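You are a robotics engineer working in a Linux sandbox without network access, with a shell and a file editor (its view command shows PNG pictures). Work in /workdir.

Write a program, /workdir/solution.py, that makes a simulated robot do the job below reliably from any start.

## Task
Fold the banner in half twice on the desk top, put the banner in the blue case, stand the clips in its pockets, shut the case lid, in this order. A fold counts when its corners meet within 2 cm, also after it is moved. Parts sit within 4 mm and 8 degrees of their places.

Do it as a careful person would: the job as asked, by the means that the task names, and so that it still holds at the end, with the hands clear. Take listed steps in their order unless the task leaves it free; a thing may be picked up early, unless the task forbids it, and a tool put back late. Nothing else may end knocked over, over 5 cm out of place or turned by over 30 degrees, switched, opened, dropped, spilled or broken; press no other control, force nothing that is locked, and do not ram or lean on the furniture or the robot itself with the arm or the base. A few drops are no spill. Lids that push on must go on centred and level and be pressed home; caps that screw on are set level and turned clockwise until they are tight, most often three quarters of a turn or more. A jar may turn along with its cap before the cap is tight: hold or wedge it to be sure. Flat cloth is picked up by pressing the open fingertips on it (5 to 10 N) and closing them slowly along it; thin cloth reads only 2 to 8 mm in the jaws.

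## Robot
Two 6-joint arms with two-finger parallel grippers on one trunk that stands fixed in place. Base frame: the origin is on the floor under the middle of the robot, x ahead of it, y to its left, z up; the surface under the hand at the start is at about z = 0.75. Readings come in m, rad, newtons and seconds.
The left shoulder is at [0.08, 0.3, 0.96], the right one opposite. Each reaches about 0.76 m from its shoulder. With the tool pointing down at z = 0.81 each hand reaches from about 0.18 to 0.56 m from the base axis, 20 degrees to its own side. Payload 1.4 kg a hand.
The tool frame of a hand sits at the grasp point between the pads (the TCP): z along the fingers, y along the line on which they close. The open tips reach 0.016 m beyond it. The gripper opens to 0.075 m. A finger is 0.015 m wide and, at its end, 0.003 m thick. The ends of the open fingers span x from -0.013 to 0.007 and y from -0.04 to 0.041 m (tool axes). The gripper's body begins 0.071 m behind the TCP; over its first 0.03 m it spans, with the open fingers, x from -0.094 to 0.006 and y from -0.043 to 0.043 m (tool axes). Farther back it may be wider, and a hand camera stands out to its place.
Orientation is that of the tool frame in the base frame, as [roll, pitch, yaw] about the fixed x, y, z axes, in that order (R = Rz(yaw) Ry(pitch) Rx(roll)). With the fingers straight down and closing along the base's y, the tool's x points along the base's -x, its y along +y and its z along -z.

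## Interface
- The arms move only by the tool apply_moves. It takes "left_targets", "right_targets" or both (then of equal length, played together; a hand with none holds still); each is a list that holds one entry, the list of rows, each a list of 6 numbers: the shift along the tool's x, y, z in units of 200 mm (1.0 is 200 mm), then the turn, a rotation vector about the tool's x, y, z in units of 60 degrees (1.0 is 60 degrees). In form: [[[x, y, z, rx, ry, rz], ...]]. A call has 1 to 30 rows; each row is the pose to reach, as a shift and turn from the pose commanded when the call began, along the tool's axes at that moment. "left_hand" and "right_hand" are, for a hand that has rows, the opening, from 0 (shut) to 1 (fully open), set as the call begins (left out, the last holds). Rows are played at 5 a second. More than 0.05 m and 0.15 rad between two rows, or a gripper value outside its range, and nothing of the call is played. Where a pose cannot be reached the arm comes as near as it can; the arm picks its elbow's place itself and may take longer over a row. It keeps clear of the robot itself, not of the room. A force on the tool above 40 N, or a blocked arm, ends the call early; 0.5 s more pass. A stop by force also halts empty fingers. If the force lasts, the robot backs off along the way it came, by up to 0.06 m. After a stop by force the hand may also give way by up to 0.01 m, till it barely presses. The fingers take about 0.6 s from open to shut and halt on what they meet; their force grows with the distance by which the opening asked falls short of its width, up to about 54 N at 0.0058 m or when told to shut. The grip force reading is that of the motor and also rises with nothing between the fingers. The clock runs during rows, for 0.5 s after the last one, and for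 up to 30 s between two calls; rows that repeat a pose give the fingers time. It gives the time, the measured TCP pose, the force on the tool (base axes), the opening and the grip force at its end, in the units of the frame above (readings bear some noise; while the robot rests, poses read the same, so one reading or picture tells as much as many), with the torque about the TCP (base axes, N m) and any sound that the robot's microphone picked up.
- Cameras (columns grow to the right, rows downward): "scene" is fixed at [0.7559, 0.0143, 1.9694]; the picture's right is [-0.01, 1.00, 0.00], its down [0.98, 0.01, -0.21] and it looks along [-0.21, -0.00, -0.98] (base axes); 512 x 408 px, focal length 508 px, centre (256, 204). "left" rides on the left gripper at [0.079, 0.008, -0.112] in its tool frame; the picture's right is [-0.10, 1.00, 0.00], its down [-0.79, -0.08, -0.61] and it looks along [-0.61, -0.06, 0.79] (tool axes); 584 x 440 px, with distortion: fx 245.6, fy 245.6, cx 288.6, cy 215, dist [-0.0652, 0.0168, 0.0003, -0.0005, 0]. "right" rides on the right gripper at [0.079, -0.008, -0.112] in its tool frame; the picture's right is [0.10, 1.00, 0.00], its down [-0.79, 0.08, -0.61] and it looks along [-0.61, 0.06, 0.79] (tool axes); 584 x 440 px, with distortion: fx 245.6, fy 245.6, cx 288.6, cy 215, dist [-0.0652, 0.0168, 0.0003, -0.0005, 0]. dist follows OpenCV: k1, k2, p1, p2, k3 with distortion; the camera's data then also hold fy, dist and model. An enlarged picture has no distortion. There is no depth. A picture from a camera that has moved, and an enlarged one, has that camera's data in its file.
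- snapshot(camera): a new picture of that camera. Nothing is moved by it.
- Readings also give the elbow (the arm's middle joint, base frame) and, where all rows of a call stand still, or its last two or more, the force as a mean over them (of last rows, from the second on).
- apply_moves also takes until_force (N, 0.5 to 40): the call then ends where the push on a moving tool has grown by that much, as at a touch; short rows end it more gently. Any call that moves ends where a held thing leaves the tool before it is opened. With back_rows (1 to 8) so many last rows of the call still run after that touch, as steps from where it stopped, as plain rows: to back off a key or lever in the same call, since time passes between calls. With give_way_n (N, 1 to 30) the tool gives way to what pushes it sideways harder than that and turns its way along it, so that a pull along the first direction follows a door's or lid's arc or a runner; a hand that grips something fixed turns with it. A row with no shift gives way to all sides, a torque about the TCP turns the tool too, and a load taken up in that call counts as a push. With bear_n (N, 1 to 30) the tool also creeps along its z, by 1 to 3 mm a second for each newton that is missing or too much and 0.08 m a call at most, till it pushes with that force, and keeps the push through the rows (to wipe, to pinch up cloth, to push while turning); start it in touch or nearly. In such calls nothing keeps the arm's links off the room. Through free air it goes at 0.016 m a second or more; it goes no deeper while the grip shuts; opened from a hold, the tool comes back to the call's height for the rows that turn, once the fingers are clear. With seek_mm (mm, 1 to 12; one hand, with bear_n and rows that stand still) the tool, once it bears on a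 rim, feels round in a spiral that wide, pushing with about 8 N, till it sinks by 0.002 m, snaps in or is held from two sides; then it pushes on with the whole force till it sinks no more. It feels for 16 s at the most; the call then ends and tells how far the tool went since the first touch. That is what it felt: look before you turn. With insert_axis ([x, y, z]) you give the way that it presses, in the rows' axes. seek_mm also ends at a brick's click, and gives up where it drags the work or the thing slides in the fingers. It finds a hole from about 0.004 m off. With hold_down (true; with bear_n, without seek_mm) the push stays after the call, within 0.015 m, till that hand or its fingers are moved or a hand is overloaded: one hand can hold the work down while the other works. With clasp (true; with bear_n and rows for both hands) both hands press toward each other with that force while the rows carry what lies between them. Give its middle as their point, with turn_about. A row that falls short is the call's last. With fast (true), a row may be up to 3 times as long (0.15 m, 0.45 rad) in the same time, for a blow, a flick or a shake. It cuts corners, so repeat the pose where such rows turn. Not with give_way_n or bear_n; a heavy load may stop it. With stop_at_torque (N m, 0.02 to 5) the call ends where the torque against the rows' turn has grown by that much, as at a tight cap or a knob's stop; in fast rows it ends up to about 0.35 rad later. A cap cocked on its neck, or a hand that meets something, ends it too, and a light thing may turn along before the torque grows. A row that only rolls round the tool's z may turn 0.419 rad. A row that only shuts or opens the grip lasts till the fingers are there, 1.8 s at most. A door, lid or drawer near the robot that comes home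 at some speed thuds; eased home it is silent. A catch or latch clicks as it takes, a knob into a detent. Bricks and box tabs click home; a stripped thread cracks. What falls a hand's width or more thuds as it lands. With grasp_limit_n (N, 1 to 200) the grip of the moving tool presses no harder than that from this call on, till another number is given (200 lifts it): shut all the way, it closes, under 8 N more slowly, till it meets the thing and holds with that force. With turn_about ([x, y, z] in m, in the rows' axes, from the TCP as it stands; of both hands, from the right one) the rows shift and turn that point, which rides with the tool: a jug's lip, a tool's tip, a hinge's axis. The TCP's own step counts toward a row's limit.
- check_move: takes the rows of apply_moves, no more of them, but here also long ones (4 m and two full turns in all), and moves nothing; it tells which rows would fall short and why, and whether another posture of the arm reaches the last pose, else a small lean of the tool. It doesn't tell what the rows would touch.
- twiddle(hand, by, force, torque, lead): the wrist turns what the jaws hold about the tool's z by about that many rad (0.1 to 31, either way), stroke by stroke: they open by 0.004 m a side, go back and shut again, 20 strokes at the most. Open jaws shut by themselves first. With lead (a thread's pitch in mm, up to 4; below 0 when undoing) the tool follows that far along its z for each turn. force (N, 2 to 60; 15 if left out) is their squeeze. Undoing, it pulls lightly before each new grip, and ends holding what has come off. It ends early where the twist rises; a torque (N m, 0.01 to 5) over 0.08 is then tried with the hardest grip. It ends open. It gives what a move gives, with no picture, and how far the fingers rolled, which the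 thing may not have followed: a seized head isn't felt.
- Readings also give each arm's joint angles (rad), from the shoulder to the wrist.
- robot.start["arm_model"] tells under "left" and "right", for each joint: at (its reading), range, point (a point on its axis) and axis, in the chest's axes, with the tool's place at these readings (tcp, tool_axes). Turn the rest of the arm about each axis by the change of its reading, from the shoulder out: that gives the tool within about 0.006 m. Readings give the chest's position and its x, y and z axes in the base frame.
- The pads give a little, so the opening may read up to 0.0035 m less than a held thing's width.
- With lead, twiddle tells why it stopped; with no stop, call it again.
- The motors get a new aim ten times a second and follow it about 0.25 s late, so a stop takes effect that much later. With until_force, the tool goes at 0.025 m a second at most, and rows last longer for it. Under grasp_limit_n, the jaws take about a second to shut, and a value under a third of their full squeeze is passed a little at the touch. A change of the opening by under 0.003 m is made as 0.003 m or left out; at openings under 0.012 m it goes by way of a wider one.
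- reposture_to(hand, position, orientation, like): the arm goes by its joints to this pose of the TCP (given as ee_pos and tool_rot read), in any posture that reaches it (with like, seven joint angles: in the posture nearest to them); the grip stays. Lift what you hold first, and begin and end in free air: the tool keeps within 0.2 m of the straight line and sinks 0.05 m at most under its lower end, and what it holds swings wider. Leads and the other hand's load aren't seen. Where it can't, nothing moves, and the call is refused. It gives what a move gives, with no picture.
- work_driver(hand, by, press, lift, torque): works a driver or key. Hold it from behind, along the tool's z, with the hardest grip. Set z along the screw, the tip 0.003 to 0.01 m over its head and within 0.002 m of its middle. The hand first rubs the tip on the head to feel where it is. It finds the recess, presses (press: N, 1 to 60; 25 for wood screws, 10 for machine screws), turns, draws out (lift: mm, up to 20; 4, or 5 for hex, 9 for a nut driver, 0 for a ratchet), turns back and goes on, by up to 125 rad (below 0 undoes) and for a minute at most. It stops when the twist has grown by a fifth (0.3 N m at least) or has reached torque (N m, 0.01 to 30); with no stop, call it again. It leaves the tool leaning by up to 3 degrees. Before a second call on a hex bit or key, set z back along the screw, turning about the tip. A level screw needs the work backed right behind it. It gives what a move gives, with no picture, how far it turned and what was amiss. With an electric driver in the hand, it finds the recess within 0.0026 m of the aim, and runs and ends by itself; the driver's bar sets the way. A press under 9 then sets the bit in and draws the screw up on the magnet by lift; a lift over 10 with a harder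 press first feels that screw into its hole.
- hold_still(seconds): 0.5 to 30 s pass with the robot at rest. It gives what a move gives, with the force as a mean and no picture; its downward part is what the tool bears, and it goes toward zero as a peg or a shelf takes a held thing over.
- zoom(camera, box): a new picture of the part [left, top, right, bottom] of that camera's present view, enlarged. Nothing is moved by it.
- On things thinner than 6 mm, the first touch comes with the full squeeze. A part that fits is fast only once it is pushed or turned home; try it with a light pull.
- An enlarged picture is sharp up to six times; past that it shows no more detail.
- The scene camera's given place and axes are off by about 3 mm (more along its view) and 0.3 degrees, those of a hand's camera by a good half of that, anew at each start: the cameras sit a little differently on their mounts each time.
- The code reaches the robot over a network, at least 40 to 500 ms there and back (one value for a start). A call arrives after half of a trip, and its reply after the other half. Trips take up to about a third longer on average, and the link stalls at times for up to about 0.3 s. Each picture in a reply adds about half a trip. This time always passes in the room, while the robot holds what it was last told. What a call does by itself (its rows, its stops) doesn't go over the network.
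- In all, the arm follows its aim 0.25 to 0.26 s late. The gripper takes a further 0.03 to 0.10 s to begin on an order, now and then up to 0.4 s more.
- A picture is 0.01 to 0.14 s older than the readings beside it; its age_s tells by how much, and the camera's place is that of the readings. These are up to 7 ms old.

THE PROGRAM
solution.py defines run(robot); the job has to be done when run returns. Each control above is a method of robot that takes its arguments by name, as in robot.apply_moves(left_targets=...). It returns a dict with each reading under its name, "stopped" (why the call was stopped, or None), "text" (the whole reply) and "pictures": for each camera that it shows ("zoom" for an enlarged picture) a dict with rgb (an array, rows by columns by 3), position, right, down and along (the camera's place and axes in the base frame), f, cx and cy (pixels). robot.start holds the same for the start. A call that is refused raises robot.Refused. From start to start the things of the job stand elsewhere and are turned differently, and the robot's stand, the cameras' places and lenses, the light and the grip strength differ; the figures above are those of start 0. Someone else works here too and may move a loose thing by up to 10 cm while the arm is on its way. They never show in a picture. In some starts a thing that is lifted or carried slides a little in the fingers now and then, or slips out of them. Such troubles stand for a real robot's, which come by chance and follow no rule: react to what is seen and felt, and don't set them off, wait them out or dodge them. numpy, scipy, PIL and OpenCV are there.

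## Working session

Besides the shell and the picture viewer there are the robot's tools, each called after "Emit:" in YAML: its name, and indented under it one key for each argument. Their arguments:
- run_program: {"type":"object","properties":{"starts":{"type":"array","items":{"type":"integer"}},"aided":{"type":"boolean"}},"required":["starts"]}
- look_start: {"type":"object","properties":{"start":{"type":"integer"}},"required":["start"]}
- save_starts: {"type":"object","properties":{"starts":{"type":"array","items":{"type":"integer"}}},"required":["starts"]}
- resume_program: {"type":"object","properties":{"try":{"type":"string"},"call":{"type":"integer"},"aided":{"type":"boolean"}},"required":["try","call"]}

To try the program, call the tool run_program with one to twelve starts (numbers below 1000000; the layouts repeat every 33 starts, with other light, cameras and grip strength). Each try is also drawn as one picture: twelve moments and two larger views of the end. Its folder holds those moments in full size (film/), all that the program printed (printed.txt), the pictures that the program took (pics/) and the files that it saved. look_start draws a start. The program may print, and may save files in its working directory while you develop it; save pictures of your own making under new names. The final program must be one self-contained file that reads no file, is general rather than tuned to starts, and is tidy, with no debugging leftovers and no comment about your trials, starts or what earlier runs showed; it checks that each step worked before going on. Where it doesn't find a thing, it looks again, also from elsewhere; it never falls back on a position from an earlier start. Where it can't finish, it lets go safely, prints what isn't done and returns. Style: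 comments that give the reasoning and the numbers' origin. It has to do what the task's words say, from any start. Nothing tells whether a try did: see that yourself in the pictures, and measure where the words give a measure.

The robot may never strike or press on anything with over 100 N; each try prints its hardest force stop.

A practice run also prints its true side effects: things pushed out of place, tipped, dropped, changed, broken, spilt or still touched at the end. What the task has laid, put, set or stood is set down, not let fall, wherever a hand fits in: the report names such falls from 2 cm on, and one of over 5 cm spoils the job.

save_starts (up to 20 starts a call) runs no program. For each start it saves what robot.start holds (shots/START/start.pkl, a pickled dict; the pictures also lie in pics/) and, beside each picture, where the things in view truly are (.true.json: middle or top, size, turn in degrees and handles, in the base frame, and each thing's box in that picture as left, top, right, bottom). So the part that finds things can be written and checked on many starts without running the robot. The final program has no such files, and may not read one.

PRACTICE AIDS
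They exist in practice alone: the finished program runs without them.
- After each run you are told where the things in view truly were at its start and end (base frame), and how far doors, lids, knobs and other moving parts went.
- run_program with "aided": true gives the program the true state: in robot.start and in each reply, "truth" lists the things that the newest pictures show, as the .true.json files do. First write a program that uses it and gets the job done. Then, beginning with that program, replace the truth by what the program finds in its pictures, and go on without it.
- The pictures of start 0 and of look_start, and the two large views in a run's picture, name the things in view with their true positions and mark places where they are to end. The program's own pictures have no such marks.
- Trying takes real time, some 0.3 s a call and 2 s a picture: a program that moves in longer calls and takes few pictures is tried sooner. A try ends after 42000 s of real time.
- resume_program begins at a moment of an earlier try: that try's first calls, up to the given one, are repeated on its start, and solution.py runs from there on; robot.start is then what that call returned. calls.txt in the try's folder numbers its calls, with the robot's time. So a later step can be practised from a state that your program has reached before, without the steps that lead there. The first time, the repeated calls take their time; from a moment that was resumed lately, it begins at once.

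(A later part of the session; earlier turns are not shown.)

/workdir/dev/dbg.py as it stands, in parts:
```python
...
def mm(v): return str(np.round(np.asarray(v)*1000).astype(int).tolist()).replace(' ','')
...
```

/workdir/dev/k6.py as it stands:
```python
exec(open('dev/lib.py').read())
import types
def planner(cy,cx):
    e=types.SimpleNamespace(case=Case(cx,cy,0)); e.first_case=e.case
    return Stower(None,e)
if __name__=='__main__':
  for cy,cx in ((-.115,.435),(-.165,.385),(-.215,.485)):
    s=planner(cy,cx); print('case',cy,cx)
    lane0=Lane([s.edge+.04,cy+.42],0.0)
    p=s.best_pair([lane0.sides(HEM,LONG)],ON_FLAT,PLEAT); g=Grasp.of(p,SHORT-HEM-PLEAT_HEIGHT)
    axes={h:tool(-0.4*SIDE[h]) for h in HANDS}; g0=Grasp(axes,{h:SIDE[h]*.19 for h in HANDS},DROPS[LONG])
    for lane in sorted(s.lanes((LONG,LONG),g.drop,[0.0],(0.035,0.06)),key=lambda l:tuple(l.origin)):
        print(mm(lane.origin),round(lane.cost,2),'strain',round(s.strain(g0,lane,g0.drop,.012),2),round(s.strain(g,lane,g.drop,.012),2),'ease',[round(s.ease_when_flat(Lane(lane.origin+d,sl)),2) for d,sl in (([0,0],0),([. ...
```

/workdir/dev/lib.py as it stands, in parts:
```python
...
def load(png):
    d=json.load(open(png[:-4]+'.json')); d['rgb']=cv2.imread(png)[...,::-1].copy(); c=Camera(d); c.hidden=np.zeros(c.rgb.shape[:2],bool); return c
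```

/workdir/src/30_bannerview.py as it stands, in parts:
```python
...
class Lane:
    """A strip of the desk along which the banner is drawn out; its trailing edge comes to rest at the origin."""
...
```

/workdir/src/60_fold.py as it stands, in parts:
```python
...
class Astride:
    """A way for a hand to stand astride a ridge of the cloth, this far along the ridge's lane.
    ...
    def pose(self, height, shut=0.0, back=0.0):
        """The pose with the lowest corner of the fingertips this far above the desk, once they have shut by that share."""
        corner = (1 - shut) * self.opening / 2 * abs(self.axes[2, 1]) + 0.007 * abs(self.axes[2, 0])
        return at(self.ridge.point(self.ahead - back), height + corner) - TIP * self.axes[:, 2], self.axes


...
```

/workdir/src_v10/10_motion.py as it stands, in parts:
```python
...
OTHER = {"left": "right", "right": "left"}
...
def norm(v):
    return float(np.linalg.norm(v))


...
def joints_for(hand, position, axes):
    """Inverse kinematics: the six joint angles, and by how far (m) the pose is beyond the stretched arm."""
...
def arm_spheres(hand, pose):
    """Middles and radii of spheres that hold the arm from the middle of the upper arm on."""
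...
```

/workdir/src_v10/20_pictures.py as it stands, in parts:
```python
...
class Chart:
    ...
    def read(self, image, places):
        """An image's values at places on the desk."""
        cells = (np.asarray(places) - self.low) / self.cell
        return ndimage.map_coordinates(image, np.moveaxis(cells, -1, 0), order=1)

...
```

```bash
cd /workdir; tail -n +6 runs/043_start7/log.txt; ls runs/043_start7 runs/043_start7/pics | grep -v json | tr '\n' ' '
```

```text
[298.8|134] pinch l [458,352] ang 180 yaw 86 tilt 0.0 askew 90  press 2,-1,-3 shut -2,-1,-3 up -2,1,26 gap 0.002
[298.8|138] pinch r [440,-61] ang 180 yaw 88 tilt 0.0 askew 90  press -1,1,3 shut 4,1,3 up -1,1,20 gap 0.002
[305.8|204]    still [[3,205,-131],[15,206,-131],[20,-207,-134],[-2,-205,-134]] span 380
[310.7|251]    down [[-127,201,-13],[-121,205,-13],[-116,-212,-13],[-121,-208,-13]] span 379
[318.8|286] sheet [324,165] 0.0 w 415 d [145,146,146,148,145] ext [148,417] corners [('4', 92), ('5', 88)] A 0.061
[318.8|286] FOLD1 true 7 True top-bottom l,r ['[6,4,0]', '[-5,3,0]'] [[0,205,1],[6,209,1],[10,-208,1],[5,-204,1]]
[318.8|286] checkpoint fold1_406 406
[318.8|289] plan 0 [363,166] [(-0.15, -0.3), (np.float64(0.75), 0.0)] ('[407,262]', np.float64(-1.5)) 1.3
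[335.6|404] pinch l [477,166] ang 180 yaw 0 tilt 0.0 askew 90  press -0,0,-1 shut -6,1,-2 up -1,-0,23 gap 0.0017
[348.5|507]   keel ridge [[15,186,1],[18,192,1],[30,-190,1],[27,-186,1]] [0.0396, 0.0403]
[353.7|521]    hover r [0,0,0]
[362.7|614]    risen 14 [-2,0,-1]
[367.9|657]    shut [-2,1,0] 0.0119
[367.9|661]   keel right [[-10,180,1],[-8,186,1],[9,-190,1],[5,-184,1]] [0.0396, 0.0119]
[371.4|692]    hover l [-2,-2,-1]
[372.9|713] TEXT 441 left hand out of reach, approached as far as the arm can: row 1 (row 1: the arm would meet the other arm; short by 0.005 m and 0.0 rad)
[374.0|722] TEXT 442 left hand out of reach, approached as far as the arm can: row 1 (row 1: the arm would meet the other arm; short by 0.016 m and 0.017 rad)
[374.9|725]   keel left [[-10,180,1],[-8,186,1],[9,-190,1],[5,-184,1]] [0.0594, 0.0119]
runs/043_start7: calls.txt ck_flat_385.pkl ck_fold1_406.pkl film film.png log.txt pics printed.txt shot01.jpg shot02.jpg shot03.jpg solution.py view01.jpg view02.jpg view03.jpg  runs/043_start7/pics: 210_zoom.png 213_zoom.png 214_zoom.png 223_left.png 224_right.png 228_scene.png 230_scene.png 235_zoom.png 236_zoom.png 245_left.png 252_zoom.png 255_right.png 264_right.png 269_right.png 270_zoom.png 272_left.png 276_zoom.png 
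```

```bash
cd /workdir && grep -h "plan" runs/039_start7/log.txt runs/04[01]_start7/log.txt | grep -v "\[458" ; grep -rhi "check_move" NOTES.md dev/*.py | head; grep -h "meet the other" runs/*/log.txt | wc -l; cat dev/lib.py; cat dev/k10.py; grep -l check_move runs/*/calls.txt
```

```text
[317.2|372] plan [469,167] 0 [344,167] 0.45 [-0.75, 0.18] [375,239] -1.35 2.2
[318.6|298] plan [489,137] 0 [373,138] [(-0.15, -0.6), (np.float64(0.75), 0.0)] [375,209] -1.35 1.8
[318.0|232] plan [490,137] 0 [374,137] [(-0.15, -0.45), (np.float64(0.6), 0.15)] [407,232] -1.5 2.1
            t=robot.check_move(**{h+'_targets':rows_for(a,h,R)})['text']; m+=1
435
import glob,json,pickle,os,sys
exec(''.join(open(f).read() for f in sorted(glob.glob('/workdir/src/*.py')))+open('/workdir/dev/dbg.py').read())
np.set_printoptions(precision=4,suppress=True,linewidth=200)
def log(*x): print(*x)
def load(png):
    d=json.load(open(png[:-4]+'.json')); d['rgb']=cv2.imread(png)[...,::-1].copy(); c=Camera(d); c.hidden=np.zeros(c.rgb.shape[:2],bool); return c
exec(open('dev/k6.py').read().split("if __name__")[0])
import time
for cy,cx in [(-.515,.435),(-.465,.485),(-.315,.435),(-.265,.385),(-.265,.485),(-.215,.435),(-.215,.485),(-.165,.385),(-.115,.435)]:
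    s=planner(cy,cx); t0=time.time()
    lane0=Lane([max(s.edge,.23)+.035,cy+.42],0.0)
    p=s.best_pair([lane0.sides(SHORT/2,LONG)],ON_FLAT,PLEAT); g=Grasp.of(p,SHORT/2-PLEAT_HEIGHT)
    onward = lru_cache(None)(lambda lane: np.mean([pinching_cost(s.ridge_grips(Lane(lane.origin + off, 0.0), SHORT / 2)) for off in (-0.01, 0.01)]))
    l1,c1=s.best_fold_lane(g,s.lanes((LONG, LONG), SHORT / 2, [0.0], (0.035, 0.06, 0.09, 0.12)),onward); t1=time.time()
    G=s.ridge_grips(l1,.147)
    pleat,right,left=G
    axes = {"left": tool(np.pi / 2, min(left.tilt, max(right.tilt, 0.45) - 0.75)), "right": tool(np.pi / 2, max(right.tilt, 0.45))}
    grasp = Grasp(axes, dict.fromkeys(HANDS, 0.0), LONG / 2 - PLEAT_HEIGHT).spanning(left.ahead - right.ahead)
    lanes = s.lanes((SHORT / 2, SHORT / 2), LONG / 2, np.arange(-1.5, -0.5, 0.15), (0.04, 0.07, 0.1))
    l2,c2=s.best_fold_lane(grasp,lanes,lambda lane:s.ease_of_stowing(grasp,lane)); t2=time.time()
    k=s.crease_grip(grasp,l2); W=s.way_in(k); end=grasp.poses(l2,grasp.drop,.012)['right']; st=k.pose(.005,back=.056)
    lp=looking_pose("right", s.case.point([-0.05, 0.03, 0.17]), s.case.point([BAY_X, 0.03, 0]))
    d=lambda k:f"{k.tilt:.2f}/{abs(np.arcsin(k.axes[2,1])):.2f}"
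    print(cy,cx,'strip',mm(l1.origin),round(c1,1),'P',pleat.tilt,'R',d(right),'L',d(left),'| lane',mm(l2.origin),round(l2.slant,2),round(c2,1),'grip',d(k),'turn',np.degrees(turn_between(end[1],st[1])).round(),'room',round(joint_room('right',*st),2),round(off_trunk('right',st),3),
      'way',round(min(joint_room('right',*w) for w in W),2),round(min(s.case.clearance('right',w,walls=False) for w in W),3),'look',round(s.case.clearance('right',lp,walls=False),2),round(joint_room('right',*lp),2),f't {t1-t0:.1f} {t2-t1:.1f}')
runs/022_start0/calls.txt
runs/022_start1/calls.txt
runs/022_start2/calls.txt
runs/022_start3/calls.txt
runs/023_start16/calls.txt
runs/023_start17/calls.txt
runs/023_start4/calls.txt
runs/023_start5/calls.txt
```

```bash
cd /workdir && python3 - <<'P'
import cv2,numpy as np
d='runs/043_start7/'
ims=[cv2.imread(d+'shot01.jpg'),cv2.imread(d+'shot03.jpg')]+[cv2.rotate(cv2.imread(d+f'pics/{n}.png'),cv2.ROTATE_180) for n in ('264_right','269_right','272_left')]
ims=[cv2.resize(i,(584,440)) for i in ims]
z=cv2.rotate(cv2.imread(d+f'pics/269_right.png'),cv2.ROTATE_180)[170:310,200:386]
ims.append(cv2.resize(np.clip(z*2.0,0,255).astype(np.uint8),(584,440),interpolation=cv2.INTER_CUBIC))
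cv2.imwrite('v/a.png',np.vstack([np.hstack(ims[:3]),np.hstack(ims[3:])]))
P
```

```text
(no output)
```

View /workdir/v/a.png

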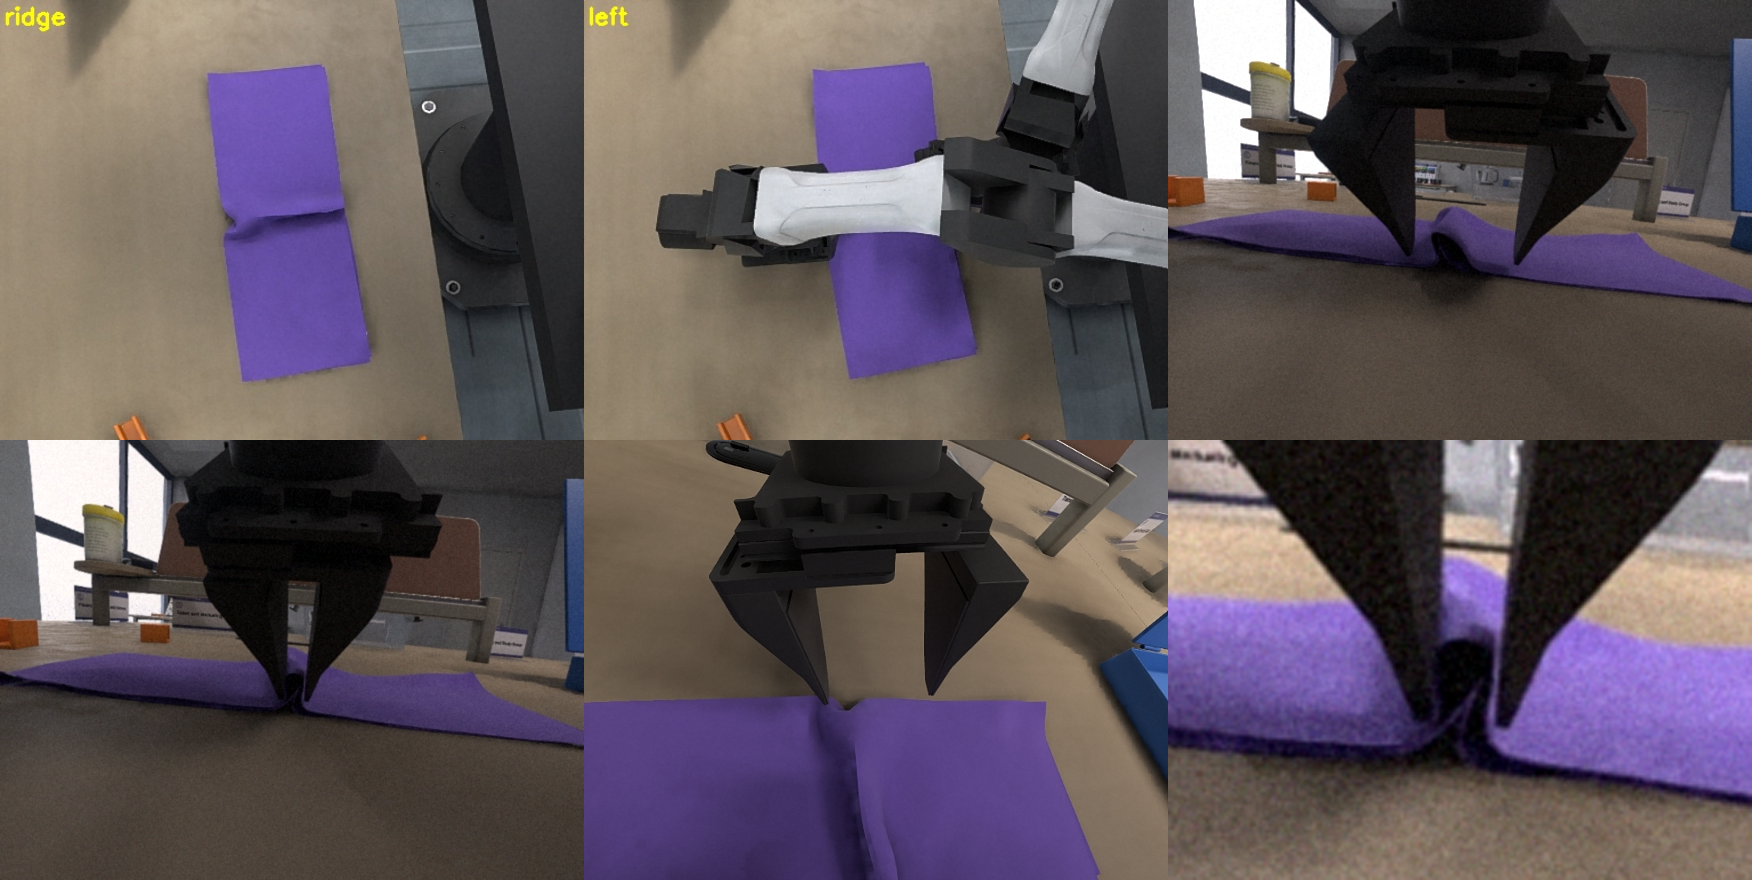

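```bash
cd /workdir && grep -h "meet the other" runs/*/log.txt | cut -c1-200 | shuf -n 6 --random-source=solution.py; grep -c "meet the other" runs/*/log.txt | grep -v ":0" | tr '\n' ' '; grep -l "check_move" dev/*.py; tail -12 runs/043_start7/calls.txt | cut -c1-300; cat runs/043_start7/pics/272_left.json | head -c 600; cat dev/k6.py | head -12
```

```text
[60.7|224] TEXT 184 left hand would fall short: row 20, 21, 22, 23, 24, 25, 26, 27, 28, 29 (row 20: the arm would meet the other arm; short by 0.005 m and 0.0 rad; no clear posture reaches the last po
right hand out of reach, approached as far as the arm can: row 14 (row 14: the arm would meet the other arm; short by 0.023 m and 0.035 rad)
[4.9|18] TEXT 15 left hand would fall short: row 26, 27, 28, 29 (row 26: the arm would meet the other arm; short by 0.006 m and 0.0 rad; no clear posture reaches the last pose from here; it does with 
[60.7|228] TEXT 189 left hand would fall short: row 27, 28, 29 (row 27: the arm would meet the other arm; short by 0.003 m and 0.0 rad; no clear posture reaches the last pose from here; it does with t
[64.7|220] TEXT 209 right hand would fall short: row 26, 27, 28, 29 (row 26: the arm would meet the other arm; short by 0.005 m and 0.0 rad; no clear posture reaches the last pose from here; it does w
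[60.7|216] TEXT 173 left hand would fall short: row 23, 24, 25, 26, 27, 28, 29 (row 23: the arm would meet the other arm; short by 0.005 m and 0.0 rad; no clear posture reaches the last pose from here
runs/021_start1/log.txt:2 runs/021_start16/log.txt:2 runs/021_start5/log.txt:2 runs/022_start0/log.txt:1 runs/022_start1/log.txt:4 runs/022_start3/log.txt:1 runs/023_start16/log.txt:129 runs/023_start17/log.txt:104 runs/023_start4/log.txt:95 runs/023_start5/log.txt:78 runs/025_start13/log.txt:2 runs/025_start16/log.txt:1 runs/025_start2/log.txt:2 runs/025_start22/log.txt:1 runs/025_start24/log.txt:1 runs/026_start16/log.txt:2 runs/026_start2/log.txt:1 runs/026_start22/log.txt:1 runs/026_start3/log.txt:1 runs/026_start4/log.txt:2 runs/026_start6/log.txt:1 runs/043_start7/log.txt:2 dev/e16.py
230 368.2 s snapshot
231 368.5 s zoom
232 371.4 s apply_moves
233 371.7 s snapshot
234 372.9 s apply_moves
235 374.0 s apply_moves
236 374.9 s apply_moves
237 375.2 s zoom
238 376.5 s apply_moves
239 380.7 s apply_moves
240 381.7 s reposture_to
241 382.7 s reposture_to
{"position": [0.4192, 0.2133, 0.9273], "right": [0.0467, 0.9416, -0.3335], "down": [0.8669, 0.1277, 0.4818], "along": [0.4962, -0.3117, -0.8103], "f": 245.6, "cx": 288.6, "cy": 215.0, "fy": 245.6, "dist": [-0.0652, 0.0168, 0.0003, -0.0005, 0], "model": "radial", "age_s": 0.118}exec(open('dev/lib.py').read())
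import types
def planner(cy,cx):
    e=types.SimpleNamespace(case=Case(cx,cy,0)); e.first_case=e.case
    return Stower(None,e)
if __name__=='__main__':
  for cy,cx in ((-.115,.435),(-.165,.385),(-.215,.485)):
    s=planner(cy,cx); print('case',cy,cx)
    lane0=Lane([s.edge+.04,cy+.42],0.0)
    p=s.best_pair([lane0.sides(HEM,LONG)],ON_FLAT,PLEAT); g=Grasp.of(p,SHORT-HEM-PLEAT_HEIGHT)
    axes={h:tool(-0.4*SIDE[h]) for h in HANDS}; g0=Grasp(axes,{h:SIDE[h]*.19 for h in HANDS},DROPS[LONG])
    for lane in sorted(s.lanes((LONG,LONG),g.drop,[0.0],(0.035,0.06)),key=lambda l:tuple(l.origin)):
```

```bash
cd /workdir && cat dev/e16.py; ls runs/023_start16; ls dev | tr '\n' ' '
```

```text
def rows_for(a,h,poses):
    o,A=a.sent[h]
    return [[(A.T@(p-o)/.2).tolist()+(A.T@turn_between(A,r)/(np.pi/3)).tolist() for p,r in poses]]
def main(robot):
    n=which(robot); a=Arms(robot); _A[0]=a; rng=np.random.default_rng(n); CAP[0]=1e9
    gap=.06 if n%2 else 0.; D=[]; t0=_time.time()
    a.follow({k:[(a.aim[k][0]+[0,0,0.04],a.aim[k][1]),PARKED[k]] for k in HANDS},speed=0.4,gaps={h:gap for h in HANDS})
    def rnd(h,p):
        o=outward(h,p); yaw=o+rng.uniform(-1.8,1.8); t=abs(rng.normal(0,.35))
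        return fingertips_at(h,p,tool(yaw,t,[yaw,o,yaw+np.pi,rng.uniform(-3,3)][rng.integers(4)]))
    k=n//2
    while _time.time()-t0<280:
        k+=1; g=HANDS[k%2]; h=OTHER[g]
        while True:
            P=rnd(g,np.array([rng.uniform(.33,.48),rng.uniform(-.12,.15)+.05*SIDE[g],rng.uniform(.87,.9) if rng.random()<.75 else rng.uniform(.9,1.15)]))
            if joint_room(g,*P)>.1 and off_trunk(g,P)>.06: break
        a.play_all({g:[within_reach(g,swung(g,a.aim[g],P,s)) for s in np.linspace(0,1,10)[1:]]},wait=2); P=a.reading(g); m=0
        while m<25:
            d=np.append(heading(rng.uniform(-.4,np.pi+.4)),0)*rng.uniform(.12,.4)*SIDE[h]
            end=rnd(h,fingertips(P)+d)
            if joint_room(h,*end)<.1 or off_trunk(h,end)<.04 or not -.04<between_arms({g:P,h:end})<-.005: continue
            out=unit(unit(d)+[0,SIDE[h],0])*.112
            R=[(end[0]+out*s,end[1]) for s in np.linspace(1,0,29)]
            if joint_room(h,*R[0])<.06 or between_arms({g:P,h:R[0]})<.04: continue
            t=robot.check_move(**{h+'_targets':rows_for(a,h,R)})['text']; m+=1
            D.append((h,R,P,t,gap))
        a.play_all({g:[within_reach(g,swung(g,a.aim[g],PARKED[g],s)) for s in np.linspace(0,1,10)[1:]]})
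    _pickle.dump(D,open('D.pkl','wb')); log(len(D))
D.pkl
calls.txt
film
film.png
log.txt
pics
printed.txt
solution.py
am.py b.sh base0.py cm.py cm2.py cm3.py colstat.py dbg.py e1.py e10.py e11.py e12.py e13.py e14.py e15.py e16.py e17.py e18.py e19.py e2.py e20.py e21.py e22.py e23.py e24.py e25.tpl e26.py e27.tpl e3.py e4.py e5.py e6.py e7.py e8.py e9.py evar.py feas1.py feas2.py heaps.py k1.py k10.py k2.py k3.py k4.py k5.py k6.py k7.py k8.py k9.py kfit.py last.sh lib.py mock.py pics.sh plans.py poseerr.py pp.py ps.py r.sh sheet.py shots.py t1.py t10.py t11.py t12.py t2.py t3.py t4.py t5.py t6.py t7.py t8.py t9.py tv.py v.sh views.py views.sh 
```

```bash
cd /workdir && cat > dev/k11.py <<'P'
exec(open('dev/k6.py').read().split("if __name__")[0])
names=['elbow','f1','f2','f3','f4','motor','wrist','body','b+','b-','fi+','fi-','t+','t-','c0','cam','upper']
def near(L,R):
    a,b=arm_spheres('left',L),arm_spheres('right',R)
    D=np.linalg.norm(a[0][:,None]-b[0],axis=-1)-a[1][:,None]-b[1]
    o=np.argsort(D.ravel())[:4]
    return [(names[i//17],names[i%17],mm(D.ravel()[i])) for i in o]
for tag,o,lt,ll,rt,rl in [('043',[363,166],-.15,.3,.75,0),('042',[364,160],-.15,.45,.75,0),('040',[373,138],-.15,.6,.75,0),('041',[374,137],-.15,.45,.6,.15)]:
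    ridge=Lane(np.array(o)/1000-[.018,0],0.0)
    R=Astride('right',ridge,.018,.06,rt,rl); L=Astride('left',ridge,.134,.06,lt,ll)
    for h in (.035,.014,-.005): print(tag,h,near(L.pose(h),R.pose(.014,1)),joints_for('left',*L.pose(h))[0].round(2))
P
python3 dev/k11.py
```

```text
043 0.035 [('elbow', 'motor', '29'), ('elbow', 'f4', '34'), ('upper', 'motor', '35'), ('upper', 'f4', '44')] [-0.17  1.1   0.88  1.26 -0.32 -0.13]
043 0.014 [('elbow', 'motor', '24'), ('upper', 'motor', '31'), ('elbow', 'f4', '31'), ('cam', 'b+', '39')] [-0.17  1.13  0.92  1.2  -0.32 -0.13]
043 -0.005 [('elbow', 'motor', '18'), ('upper', 'motor', '27'), ('elbow', 'f4', '29'), ('cam', 'b+', '31')] [-0.17  1.16  0.94  1.15 -0.32 -0.13]
042 0.035 [('elbow', 'motor', '36'), ('upper', 'motor', '42'), ('elbow', 'f4', '47'), ('cam', 'b+', '51')] [-0.13  1.1   0.91  1.23 -0.46 -0.07]
042 0.014 [('elbow', 'motor', '30'), ('upper', 'motor', '38'), ('cam', 'b+', '40'), ('elbow', 'f4', '44')] [-0.13  1.13  0.94  1.17 -0.46 -0.07]
042 -0.005 [('elbow', 'motor', '24'), ('cam', 'b+', '33'), ('upper', 'motor', '34'), ('elbow', 'f4', '42')] [-0.13  1.16  0.96  1.13 -0.46 -0.07]
040 0.035 [('elbow', 'motor', '33'), ('cam', 'b+', '53'), ('upper', 'motor', '53'), ('f1', 'motor', '56')] [-0.13  1.16  0.83  1.25 -0.61 -0.05]
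040 0.014 [('elbow', 'motor', '28'), ('cam', 'b+', '43'), ('f1', 'motor', '50'), ('upper', 'motor', '50')] [-0.13  1.19  0.86  1.19 -0.61 -0.05]
040 -0.005 [('elbow', 'motor', '22'), ('cam', 'b+', '38'), ('f1', 'motor', '45'), ('upper', 'motor', '47')] [-0.13  1.22  0.87  1.14 -0.61 -0.05]
041 0.035 [('elbow', 'motor', '33'), ('cam', 'b+', '41'), ('f1', 'motor', '43'), ('cam', 'motor', '49')] [-0.17  1.18  0.76  1.29 -0.47 -0.12]
041 0.014 [('elbow', 'motor', '29'), ('cam', 'b+', '31'), ('f1', 'motor', '38'), ('cam', 'body', '47')] [-0.17  1.2   0.8   1.23 -0.47 -0.12]
041 -0.005 [('elbow', 'motor', '24'), ('cam', 'b+', '25'), ('f1', 'motor', '33'), ('cam', 'body', '48')] [-0.17  1.23  0.82  1.18 -0.47 -0.12]
```

```bash
cd /workdir && cat > dev/k12.py <<'P'
exec(open('dev/lib.py').read())
names=['elbow','f1','f2','f3','f4','motor','wrist','body','b+','b-','fi+','fi-','t+','t-','c0','cam','upper']
import collections
S=collections.defaultdict(list)
for f in glob.glob('runs/023*/D.pkl'):
    for h,R,P,t,gap in pickle.load(open(f,'rb')):
        m=re.search(r'row (\d+): the arm would meet the other arm; short by ([\d.]+)',t)
        if not m: continue
        pose=R[int(m[1])-1]; a,b=arm_spheres(h,pose),arm_spheres(OTHER[h],P)
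        D=np.linalg.norm(a[0][:,None]-b[0],axis=-1)-a[1][:,None]-b[1]; i=D.argmin()
        S[tuple(sorted((names[i//17],names[i%17])))].append(round(1000*(D.min()+float(m[2]))))
for k,v in sorted(S.items(),key=lambda kv:-max(kv[1]))[:25]: print(k,sorted(v)[::-1][:12])
print(t)
P
python3 dev/k12.py; python3 - <<'P'
import pickle,glob,collections,re
c=collections.Counter()
for f in glob.glob('/workdir/runs/023*/D.pkl'):
    for x in pickle.load(open(f,'rb')): c[re.sub(r'[\d.]+','N',re.sub(r'(\d+, )+','',x[3]))[:200]]+=1
for k,v in c.most_common(8): print(v,k)
P
```

```text
('elbow', 'motor') [39, 27, 25, 23, 15, 9, 3]
('f1', 'motor') [28, 8, 4, 1, -8, -14]
('cam', 'motor') [17, 14, 12, 10, 10, 9, 5, 4, 3, 3, 2, 1]
('body', 'motor') [15, 8, 7, 1, 1, 1, 0, -3, -5, -5, -6, -7]
('f1', 'f4') [15, 7, -11, -20]
('f4', 'motor') [12, 11, 10, 10, 10, 10, 10, 10, 9, 9, 9, 9]
('b+', 'body') [12, -2, -2, -6, -9]
('b+', 'wrist') [12]
('motor', 'motor') [11, 9, 9, 9, 8, 7, 7, 6, 6, 6, 6, 5]
('motor', 'wrist') [9, 8, 8, 7, 7, 7, 7, 6, 6, 6, 6, 5]
('b-', 'wrist') [9, -4]
('b+', 'motor') [7, 3, -14, -16]
('motor', 'upper') [7, 3, 2, -1, -1, -4, -6]
('f3', 'motor') [5, 2, 1, 1, 1, -1, -2, -2, -2, -3, -3, -4]
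('b-', 'cam') [2, -7, -17, -18, -21, -25, -35]
('body', 'f3') [2]
('body', 'cam') [1, -5, -9, -10, -10, -13, -14, -14, -14, -20, -26, -26]
('b+', 'b-') [0, -3, -6, -9, -11, -12, -14, -15]
('cam', 'wrist') [0]
('fi+', 'wrist') [0]
('f2', 'motor') [-1, -5, -7, -12, -14, -15, -16, -18, -18, -19, -22, -23]
('b-', 'body') [-1, -1, -2, -3, -7]
('f3', 'f4') [-4, -20, -20, -21]
('b-', 'elbow') [-4]
('elbow', 'f4') [-4]
right hand would fall short: row 27, 28, 29 (row 27: the arm would meet the other arm; short by 0.005 m and 0.0 rad; no clear posture reaches the last pose from here; it does with the tool turned by [-0.017, 0.262, 0.035] rad about the base axes)
246 every row is in reach
100 left hand would fall short: row N (row N: the arm would meet the other arm; short by N m and N rad; no clear posture reaches the last pose from here; it does with the tool turned by [-N-N] rad about t
84 right hand would fall short: row N (row N: the arm would meet the other arm; short by N m and N rad; no clear posture reaches the last pose from here; it does with the tool turned by [N] rad about the
63 left hand would fall short: row N (row N: the arm would meet the other arm; short by N m and N rad; no clear posture reaches the last pose from here; it does with the tool turned by [-N-N-N] rad about
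59 right hand would fall short: row N (row N: the arm would meet the other arm; short by N m and N rad; no clear posture reaches the last pose from here; it does with the tool turned by [N-N] rad about t
32 left hand would fall short: row N (row N: the arm would meet the other arm; short by N m and N rad; no clear posture reaches the last pose from here; it does with the tool turned by [-N] rad about the
26 left hand would fall short: row N (row N: joint N at its end (N is at the shoulder); short by N m and N rad; no clear posture reaches the last pose from here; it does with the tool turned by [-N-N] ra
25 right hand would fall short: row N (row N: the arm would meet the robot's body; short by N m and N rad; another posture of the arm reaches the last pose)
```

```bash
cd /workdir && grep -H "FOLD1\|keel\|risen \|shut \[" runs/03[7-9]_start7/log.txt runs/04[0-3]_start7/log.txt | sed 's/runs.//; s/_start7.log.txt//; s/top-bottom.*\] \[\[/[[/' | cut -c1-150
```

```text
037:[316.5|238] FOLD1 true 6 [[1,204,1],[5,208,1],[9,-209,1],[6,-205,1]]
037:[332.9|353]   keel pleat [[16,195,1],[18,199,1],[29,-198,1],[26,-194,1]] [0.0017, 0.0403]
037:[334.8|366]   keel drawn [[15,193,1],[17,198,1],[29,-196,1],[26,-192,1]] [0.0017, 0.0403]
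037:[354.7|540] pinch r [346,137] ang 180 yaw 0 tilt 0.8 askew 90  press 1,-2,15 risen 0,1,20 up -0,1,20 gap 0.0
038:[317.0|243] FOLD1 true 7 [[1,203,1],[6,208,1],[7,-209,1],[4,-206,1]]
038:[337.1|404]   keel pleat [[17,194,1],[20,200,1],[30,-197,1],[28,-195,1]] [0.0017, 0.0403]
038:[340.4|432]   keel drawn [[16,193,1],[19,200,1],[29,-196,1],[28,-194,1]] [0.0017, 0.0403]
038:[354.7|561]    risen [0,-1,-1]
038:[358.9|601]    shut [0,0,3]
038:[358.9|605]   keel taken [[7,182,1],[8,186,1],[27,-193,1],[26,-191,1]] [0.0017, 0.0033]
039:[317.2|366] FOLD1 true 7 [[0,203,1],[5,208,1],[8,-209,1],[5,-206,1]]
039:[337.4|614]   keel pleat [[15,192,1],[18,198,1],[25,-197,1],[22,-194,1]] [0.002, 0.0403]
039:[340.7|657]   keel drawn [[17,189,1],[20,194,1],[25,-194,1],[22,-191,1]] [0.002, 0.0403]
039:[354.9|862]    risen [0,-1,-1]
039:[359.2|922]    shut [-1,-1,1]
039:[359.2|928]   keel taken [[17,185,1],[19,191,1],[21,-188,1],[16,-184,1]] [0.002, 0.0125]
040:[318.6|295] FOLD1 true 7 True [[-1,203,1],[4,208,1],[8,-208,1],[5,-206,1]]
040:[343.2|437]   keel ridge [[16,194,1],[18,200,1],[29,-198,1],[27,-195,1]] [0.0396, 0.0403]
040:[356.4|489]    risen 13 [0,0,0]
040:[362.4|521]    shut [1,1,0] 0.003
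040:[362.4|524]   keel right [[3,180,1],[4,185,1],[25,-194,1],[23,-192,1]] [0.0396, 0.003]
040:[378.7|643]    risen 4 [0,1,0]
040:[382.9|672]    shut [-3,1,-1] 0.0017
040:[382.9|676]   keel left [[3,180,1],[4,185,1],[25,-194,1],[23,-192,1]] [0.0017, 0.003]
041:[318.0|228] FOLD1 true 6 True [[0,205,1],[4,209,1],[8,-208,1],[4,-205,1]]
041:[348.5|464]   keel ridge [[16,196,1],[18,201,1],[30,-198,1],[28,-195,1]] [0.0396, 0.0403]
041:[362.7|531]    risen 13 [0,1,0]
041:[366.8|558]    shut [0,2,2] 0.0017
041:[366.8|562]   keel right [[5,179,1],[13,194,1],[30,-200,1],[27,-195,2]] [0.0396, 0.0017]
041:[382.6|691]    risen 4 [1,1,0]
041:[387.0|732]    shut [-3,2,-3] 0.002
041:[387.0|736]   keel left [[5,179,1],[13,194,1],[32,-200,1],[28,-195,2]] [0.002, 0.0017]
042:[322.1|309] FOLD1 true 17 True [[0,207,1],[5,205,1],[20,-210,1],[6,-200,1]]
042:[351.7|521]   keel ridge [[17,187,1],[18,188,1],[37,-193,1],[25,-183,1]] [0.0396, 0.0403]
042:[365.1|596]    risen 14 [-2,1,-1]
042:[370.5|639]    shut [-2,2,0] 0.0116
042:[370.5|643]   keel right [[-8,184,1],[-6,186,1],[16,-193,1],[4,-183,1]] [0.0396, 0.0116]
043:[318.8|286] FOLD1 true 7 True [[0,205,1],[6,209,1],[10,-208,1],[5,-204,1]]
043:[348.5|507]   keel ridge [[15,186,1],[18,192,1],[30,-190,1],[27,-186,1]] [0.0396, 0.0403]
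043:[362.7|614]    risen 14 [-2,0,-1]
043:[367.9|657]    shut [-2,1,0] 0.0119
043:[367.9|661]   keel right [[-10,180,1],[-8,186,1],[9,-190,1],[5,-184,1]] [0.0396, 0.0119]
043:[374.9|725]   keel left [[-10,180,1],[-8,186,1],[9,-190,1],[5,-184,1]] [0.0594, 0.0119]
```

```bash
cd /workdir && tail -n +12 runs/039_start7/log.txt | cut -c1-200 | head -20; echo; grep -h "pinch" runs/03[01]*/log.txt | grep "ang 180" | grep -o "gap [0-9.]*" | awk '{printf "%.3f\n",$2}' | sort | uniq -c; echo; tail -n +11 runs/040_start7/log.txt | cut -c1-200 | head -24
```

```text
[317.2|372] plan [469,167] 0 [344,167] 0.45 [-0.75, 0.18] [375,239] -1.35 2.2
[337.4|605] pinch l [477,167] ang 180 yaw 0 tilt 0.0 askew 90  press 1,1,-1 shut -5,2,-2 up -1,1,23 gap 0.002
[337.4|614]   keel pleat [[15,192,1],[18,198,1],[25,-197,1],[22,-194,1]] [0.002, 0.0403]
[340.7|657]   keel drawn [[17,189,1],[20,194,1],[25,-194,1],[22,-191,1]] [0.002, 0.0403]
[346.5|746]    hover [0,-1,-1]
[348.0|765]    floor 14 [-2,-5,-6]
[348.9|777]    floor 9 [0,-3,-1]
[349.9|789]    floor 4 [1,-1,4]
[350.9|803]    floor -1 [2,0,9]
[354.9|862]    risen [0,-1,-1]
[359.2|922]    shut [-1,-1,1]
[359.2|928]   keel taken [[17,185,1],[19,191,1],[21,-188,1],[16,-184,1]] [0.002, 0.0125]
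[371.2|1085]    still [[-5,-25,-204],[-20,20,-220],[-13,15,-221],[-4,-76,-170]] span 126
[384.8|1248]    down [[-178,-64,-11],[-221,19,-11],[-220,22,-11],[-129,-102,-11]] span 127
[391.9|1305] sheet [396,232] -1.31 w 176 d [126,231,251,225,223] ext [260,218] corners [('2', 101), ('0', 97)] A 0.039
[391.9|1305] FOLD2 true 154 [[-1,-88,1],[-43,-5,1],[-41,-1,1],[47,-127,1]]
[391.9|1305] checkpoint fold2 450

     16 0.000
    144 0.002
      1 0.003
      3 0.013

[318.6|295] FOLD1 true 7 True top-bottom l,r ['[5,5,0]', '[-3,2,0]'] [[-1,203,1],[4,208,1],[8,-208,1],[5,-206,1]]
[318.6|295] checkpoint fold1_406 406
[318.6|298] plan [489,137] 0 [373,138] [(-0.15, -0.6), (np.float64(0.75), 0.0)] [375,209] -1.35 1.8
[335.5|397] pinch l [508,137] ang 180 yaw -0 tilt 0.0 askew 90  press -1,1,-1 shut -6,1,-1 up -1,-2,21 gap 0.0017
[343.2|437]   keel ridge [[16,194,1],[18,200,1],[29,-198,1],[27,-195,1]] [0.0396, 0.0403]
[347.9|448]    hover r [-2,0,-2]
[356.4|489]    risen 13 [0,0,0]
[362.4|521]    shut [1,1,0] 0.003
[362.4|524]   keel right [[3,180,1],[4,185,1],[25,-194,1],[23,-192,1]] [0.0396, 0.003]
[368.1|565]    hover l [1,0,1]
[378.7|643]    risen 4 [0,1,0]
[382.9|672]    shut [-3,1,-1] 0.0017
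[382.9|676]   keel left [[3,180,1],[4,185,1],[25,-194,1],[23,-192,1]] [0.0017, 0.003]
[393.9|770]    still [[-13,-56,-198],[3,-43,-208],[3,-54,-211],[11,-59,-201]] span 115
[405.9|871]    down [[-176,-55,-13],[-180,-51,-14],[-179,-61,-15],[-166,-70,-15]] span 113
[413.5|916] sheet [385,200] -1.38 w 165 d [192,202,202,204,209] ext [209,161] corners [('11', 84), ('11', 85)] A 0.03
[413.5|916] FOLD2 true 23 True [[4,-65,3],[-1,-61,2],[2,-71,1],[15,-78,1]]
[413.5|916] checkpoint fold2_470 470
[413.5|918] case [430,-315] [ -0.3 104.8] 0.92
[413.5|918] STOW ('[423,1]', 0.3) [0.0, 0.0, 0.0, 0.0, 0.0]
[426.7|983] pinch r [423,1] ang 180 yaw 11 tilt 0.3 askew 0  press 2,0,8 shut -9,-4,5 up 34,0,19 gap 0.0036
[426.7|991]    lifted [[15,-31,-25],[17,-28,-25],[15,-27,-25],[15,-29,-25]] [40,14,15,23]
[443.6|1125] case [430,-315] [ -0.3 104.8] 0.93
[443.6|1127] sheet [456,-211] -1.58 w 156 d [175,179,169,170,174] ext [180,157] corners [('1', 88), ('2', 87)] A 0.026
```

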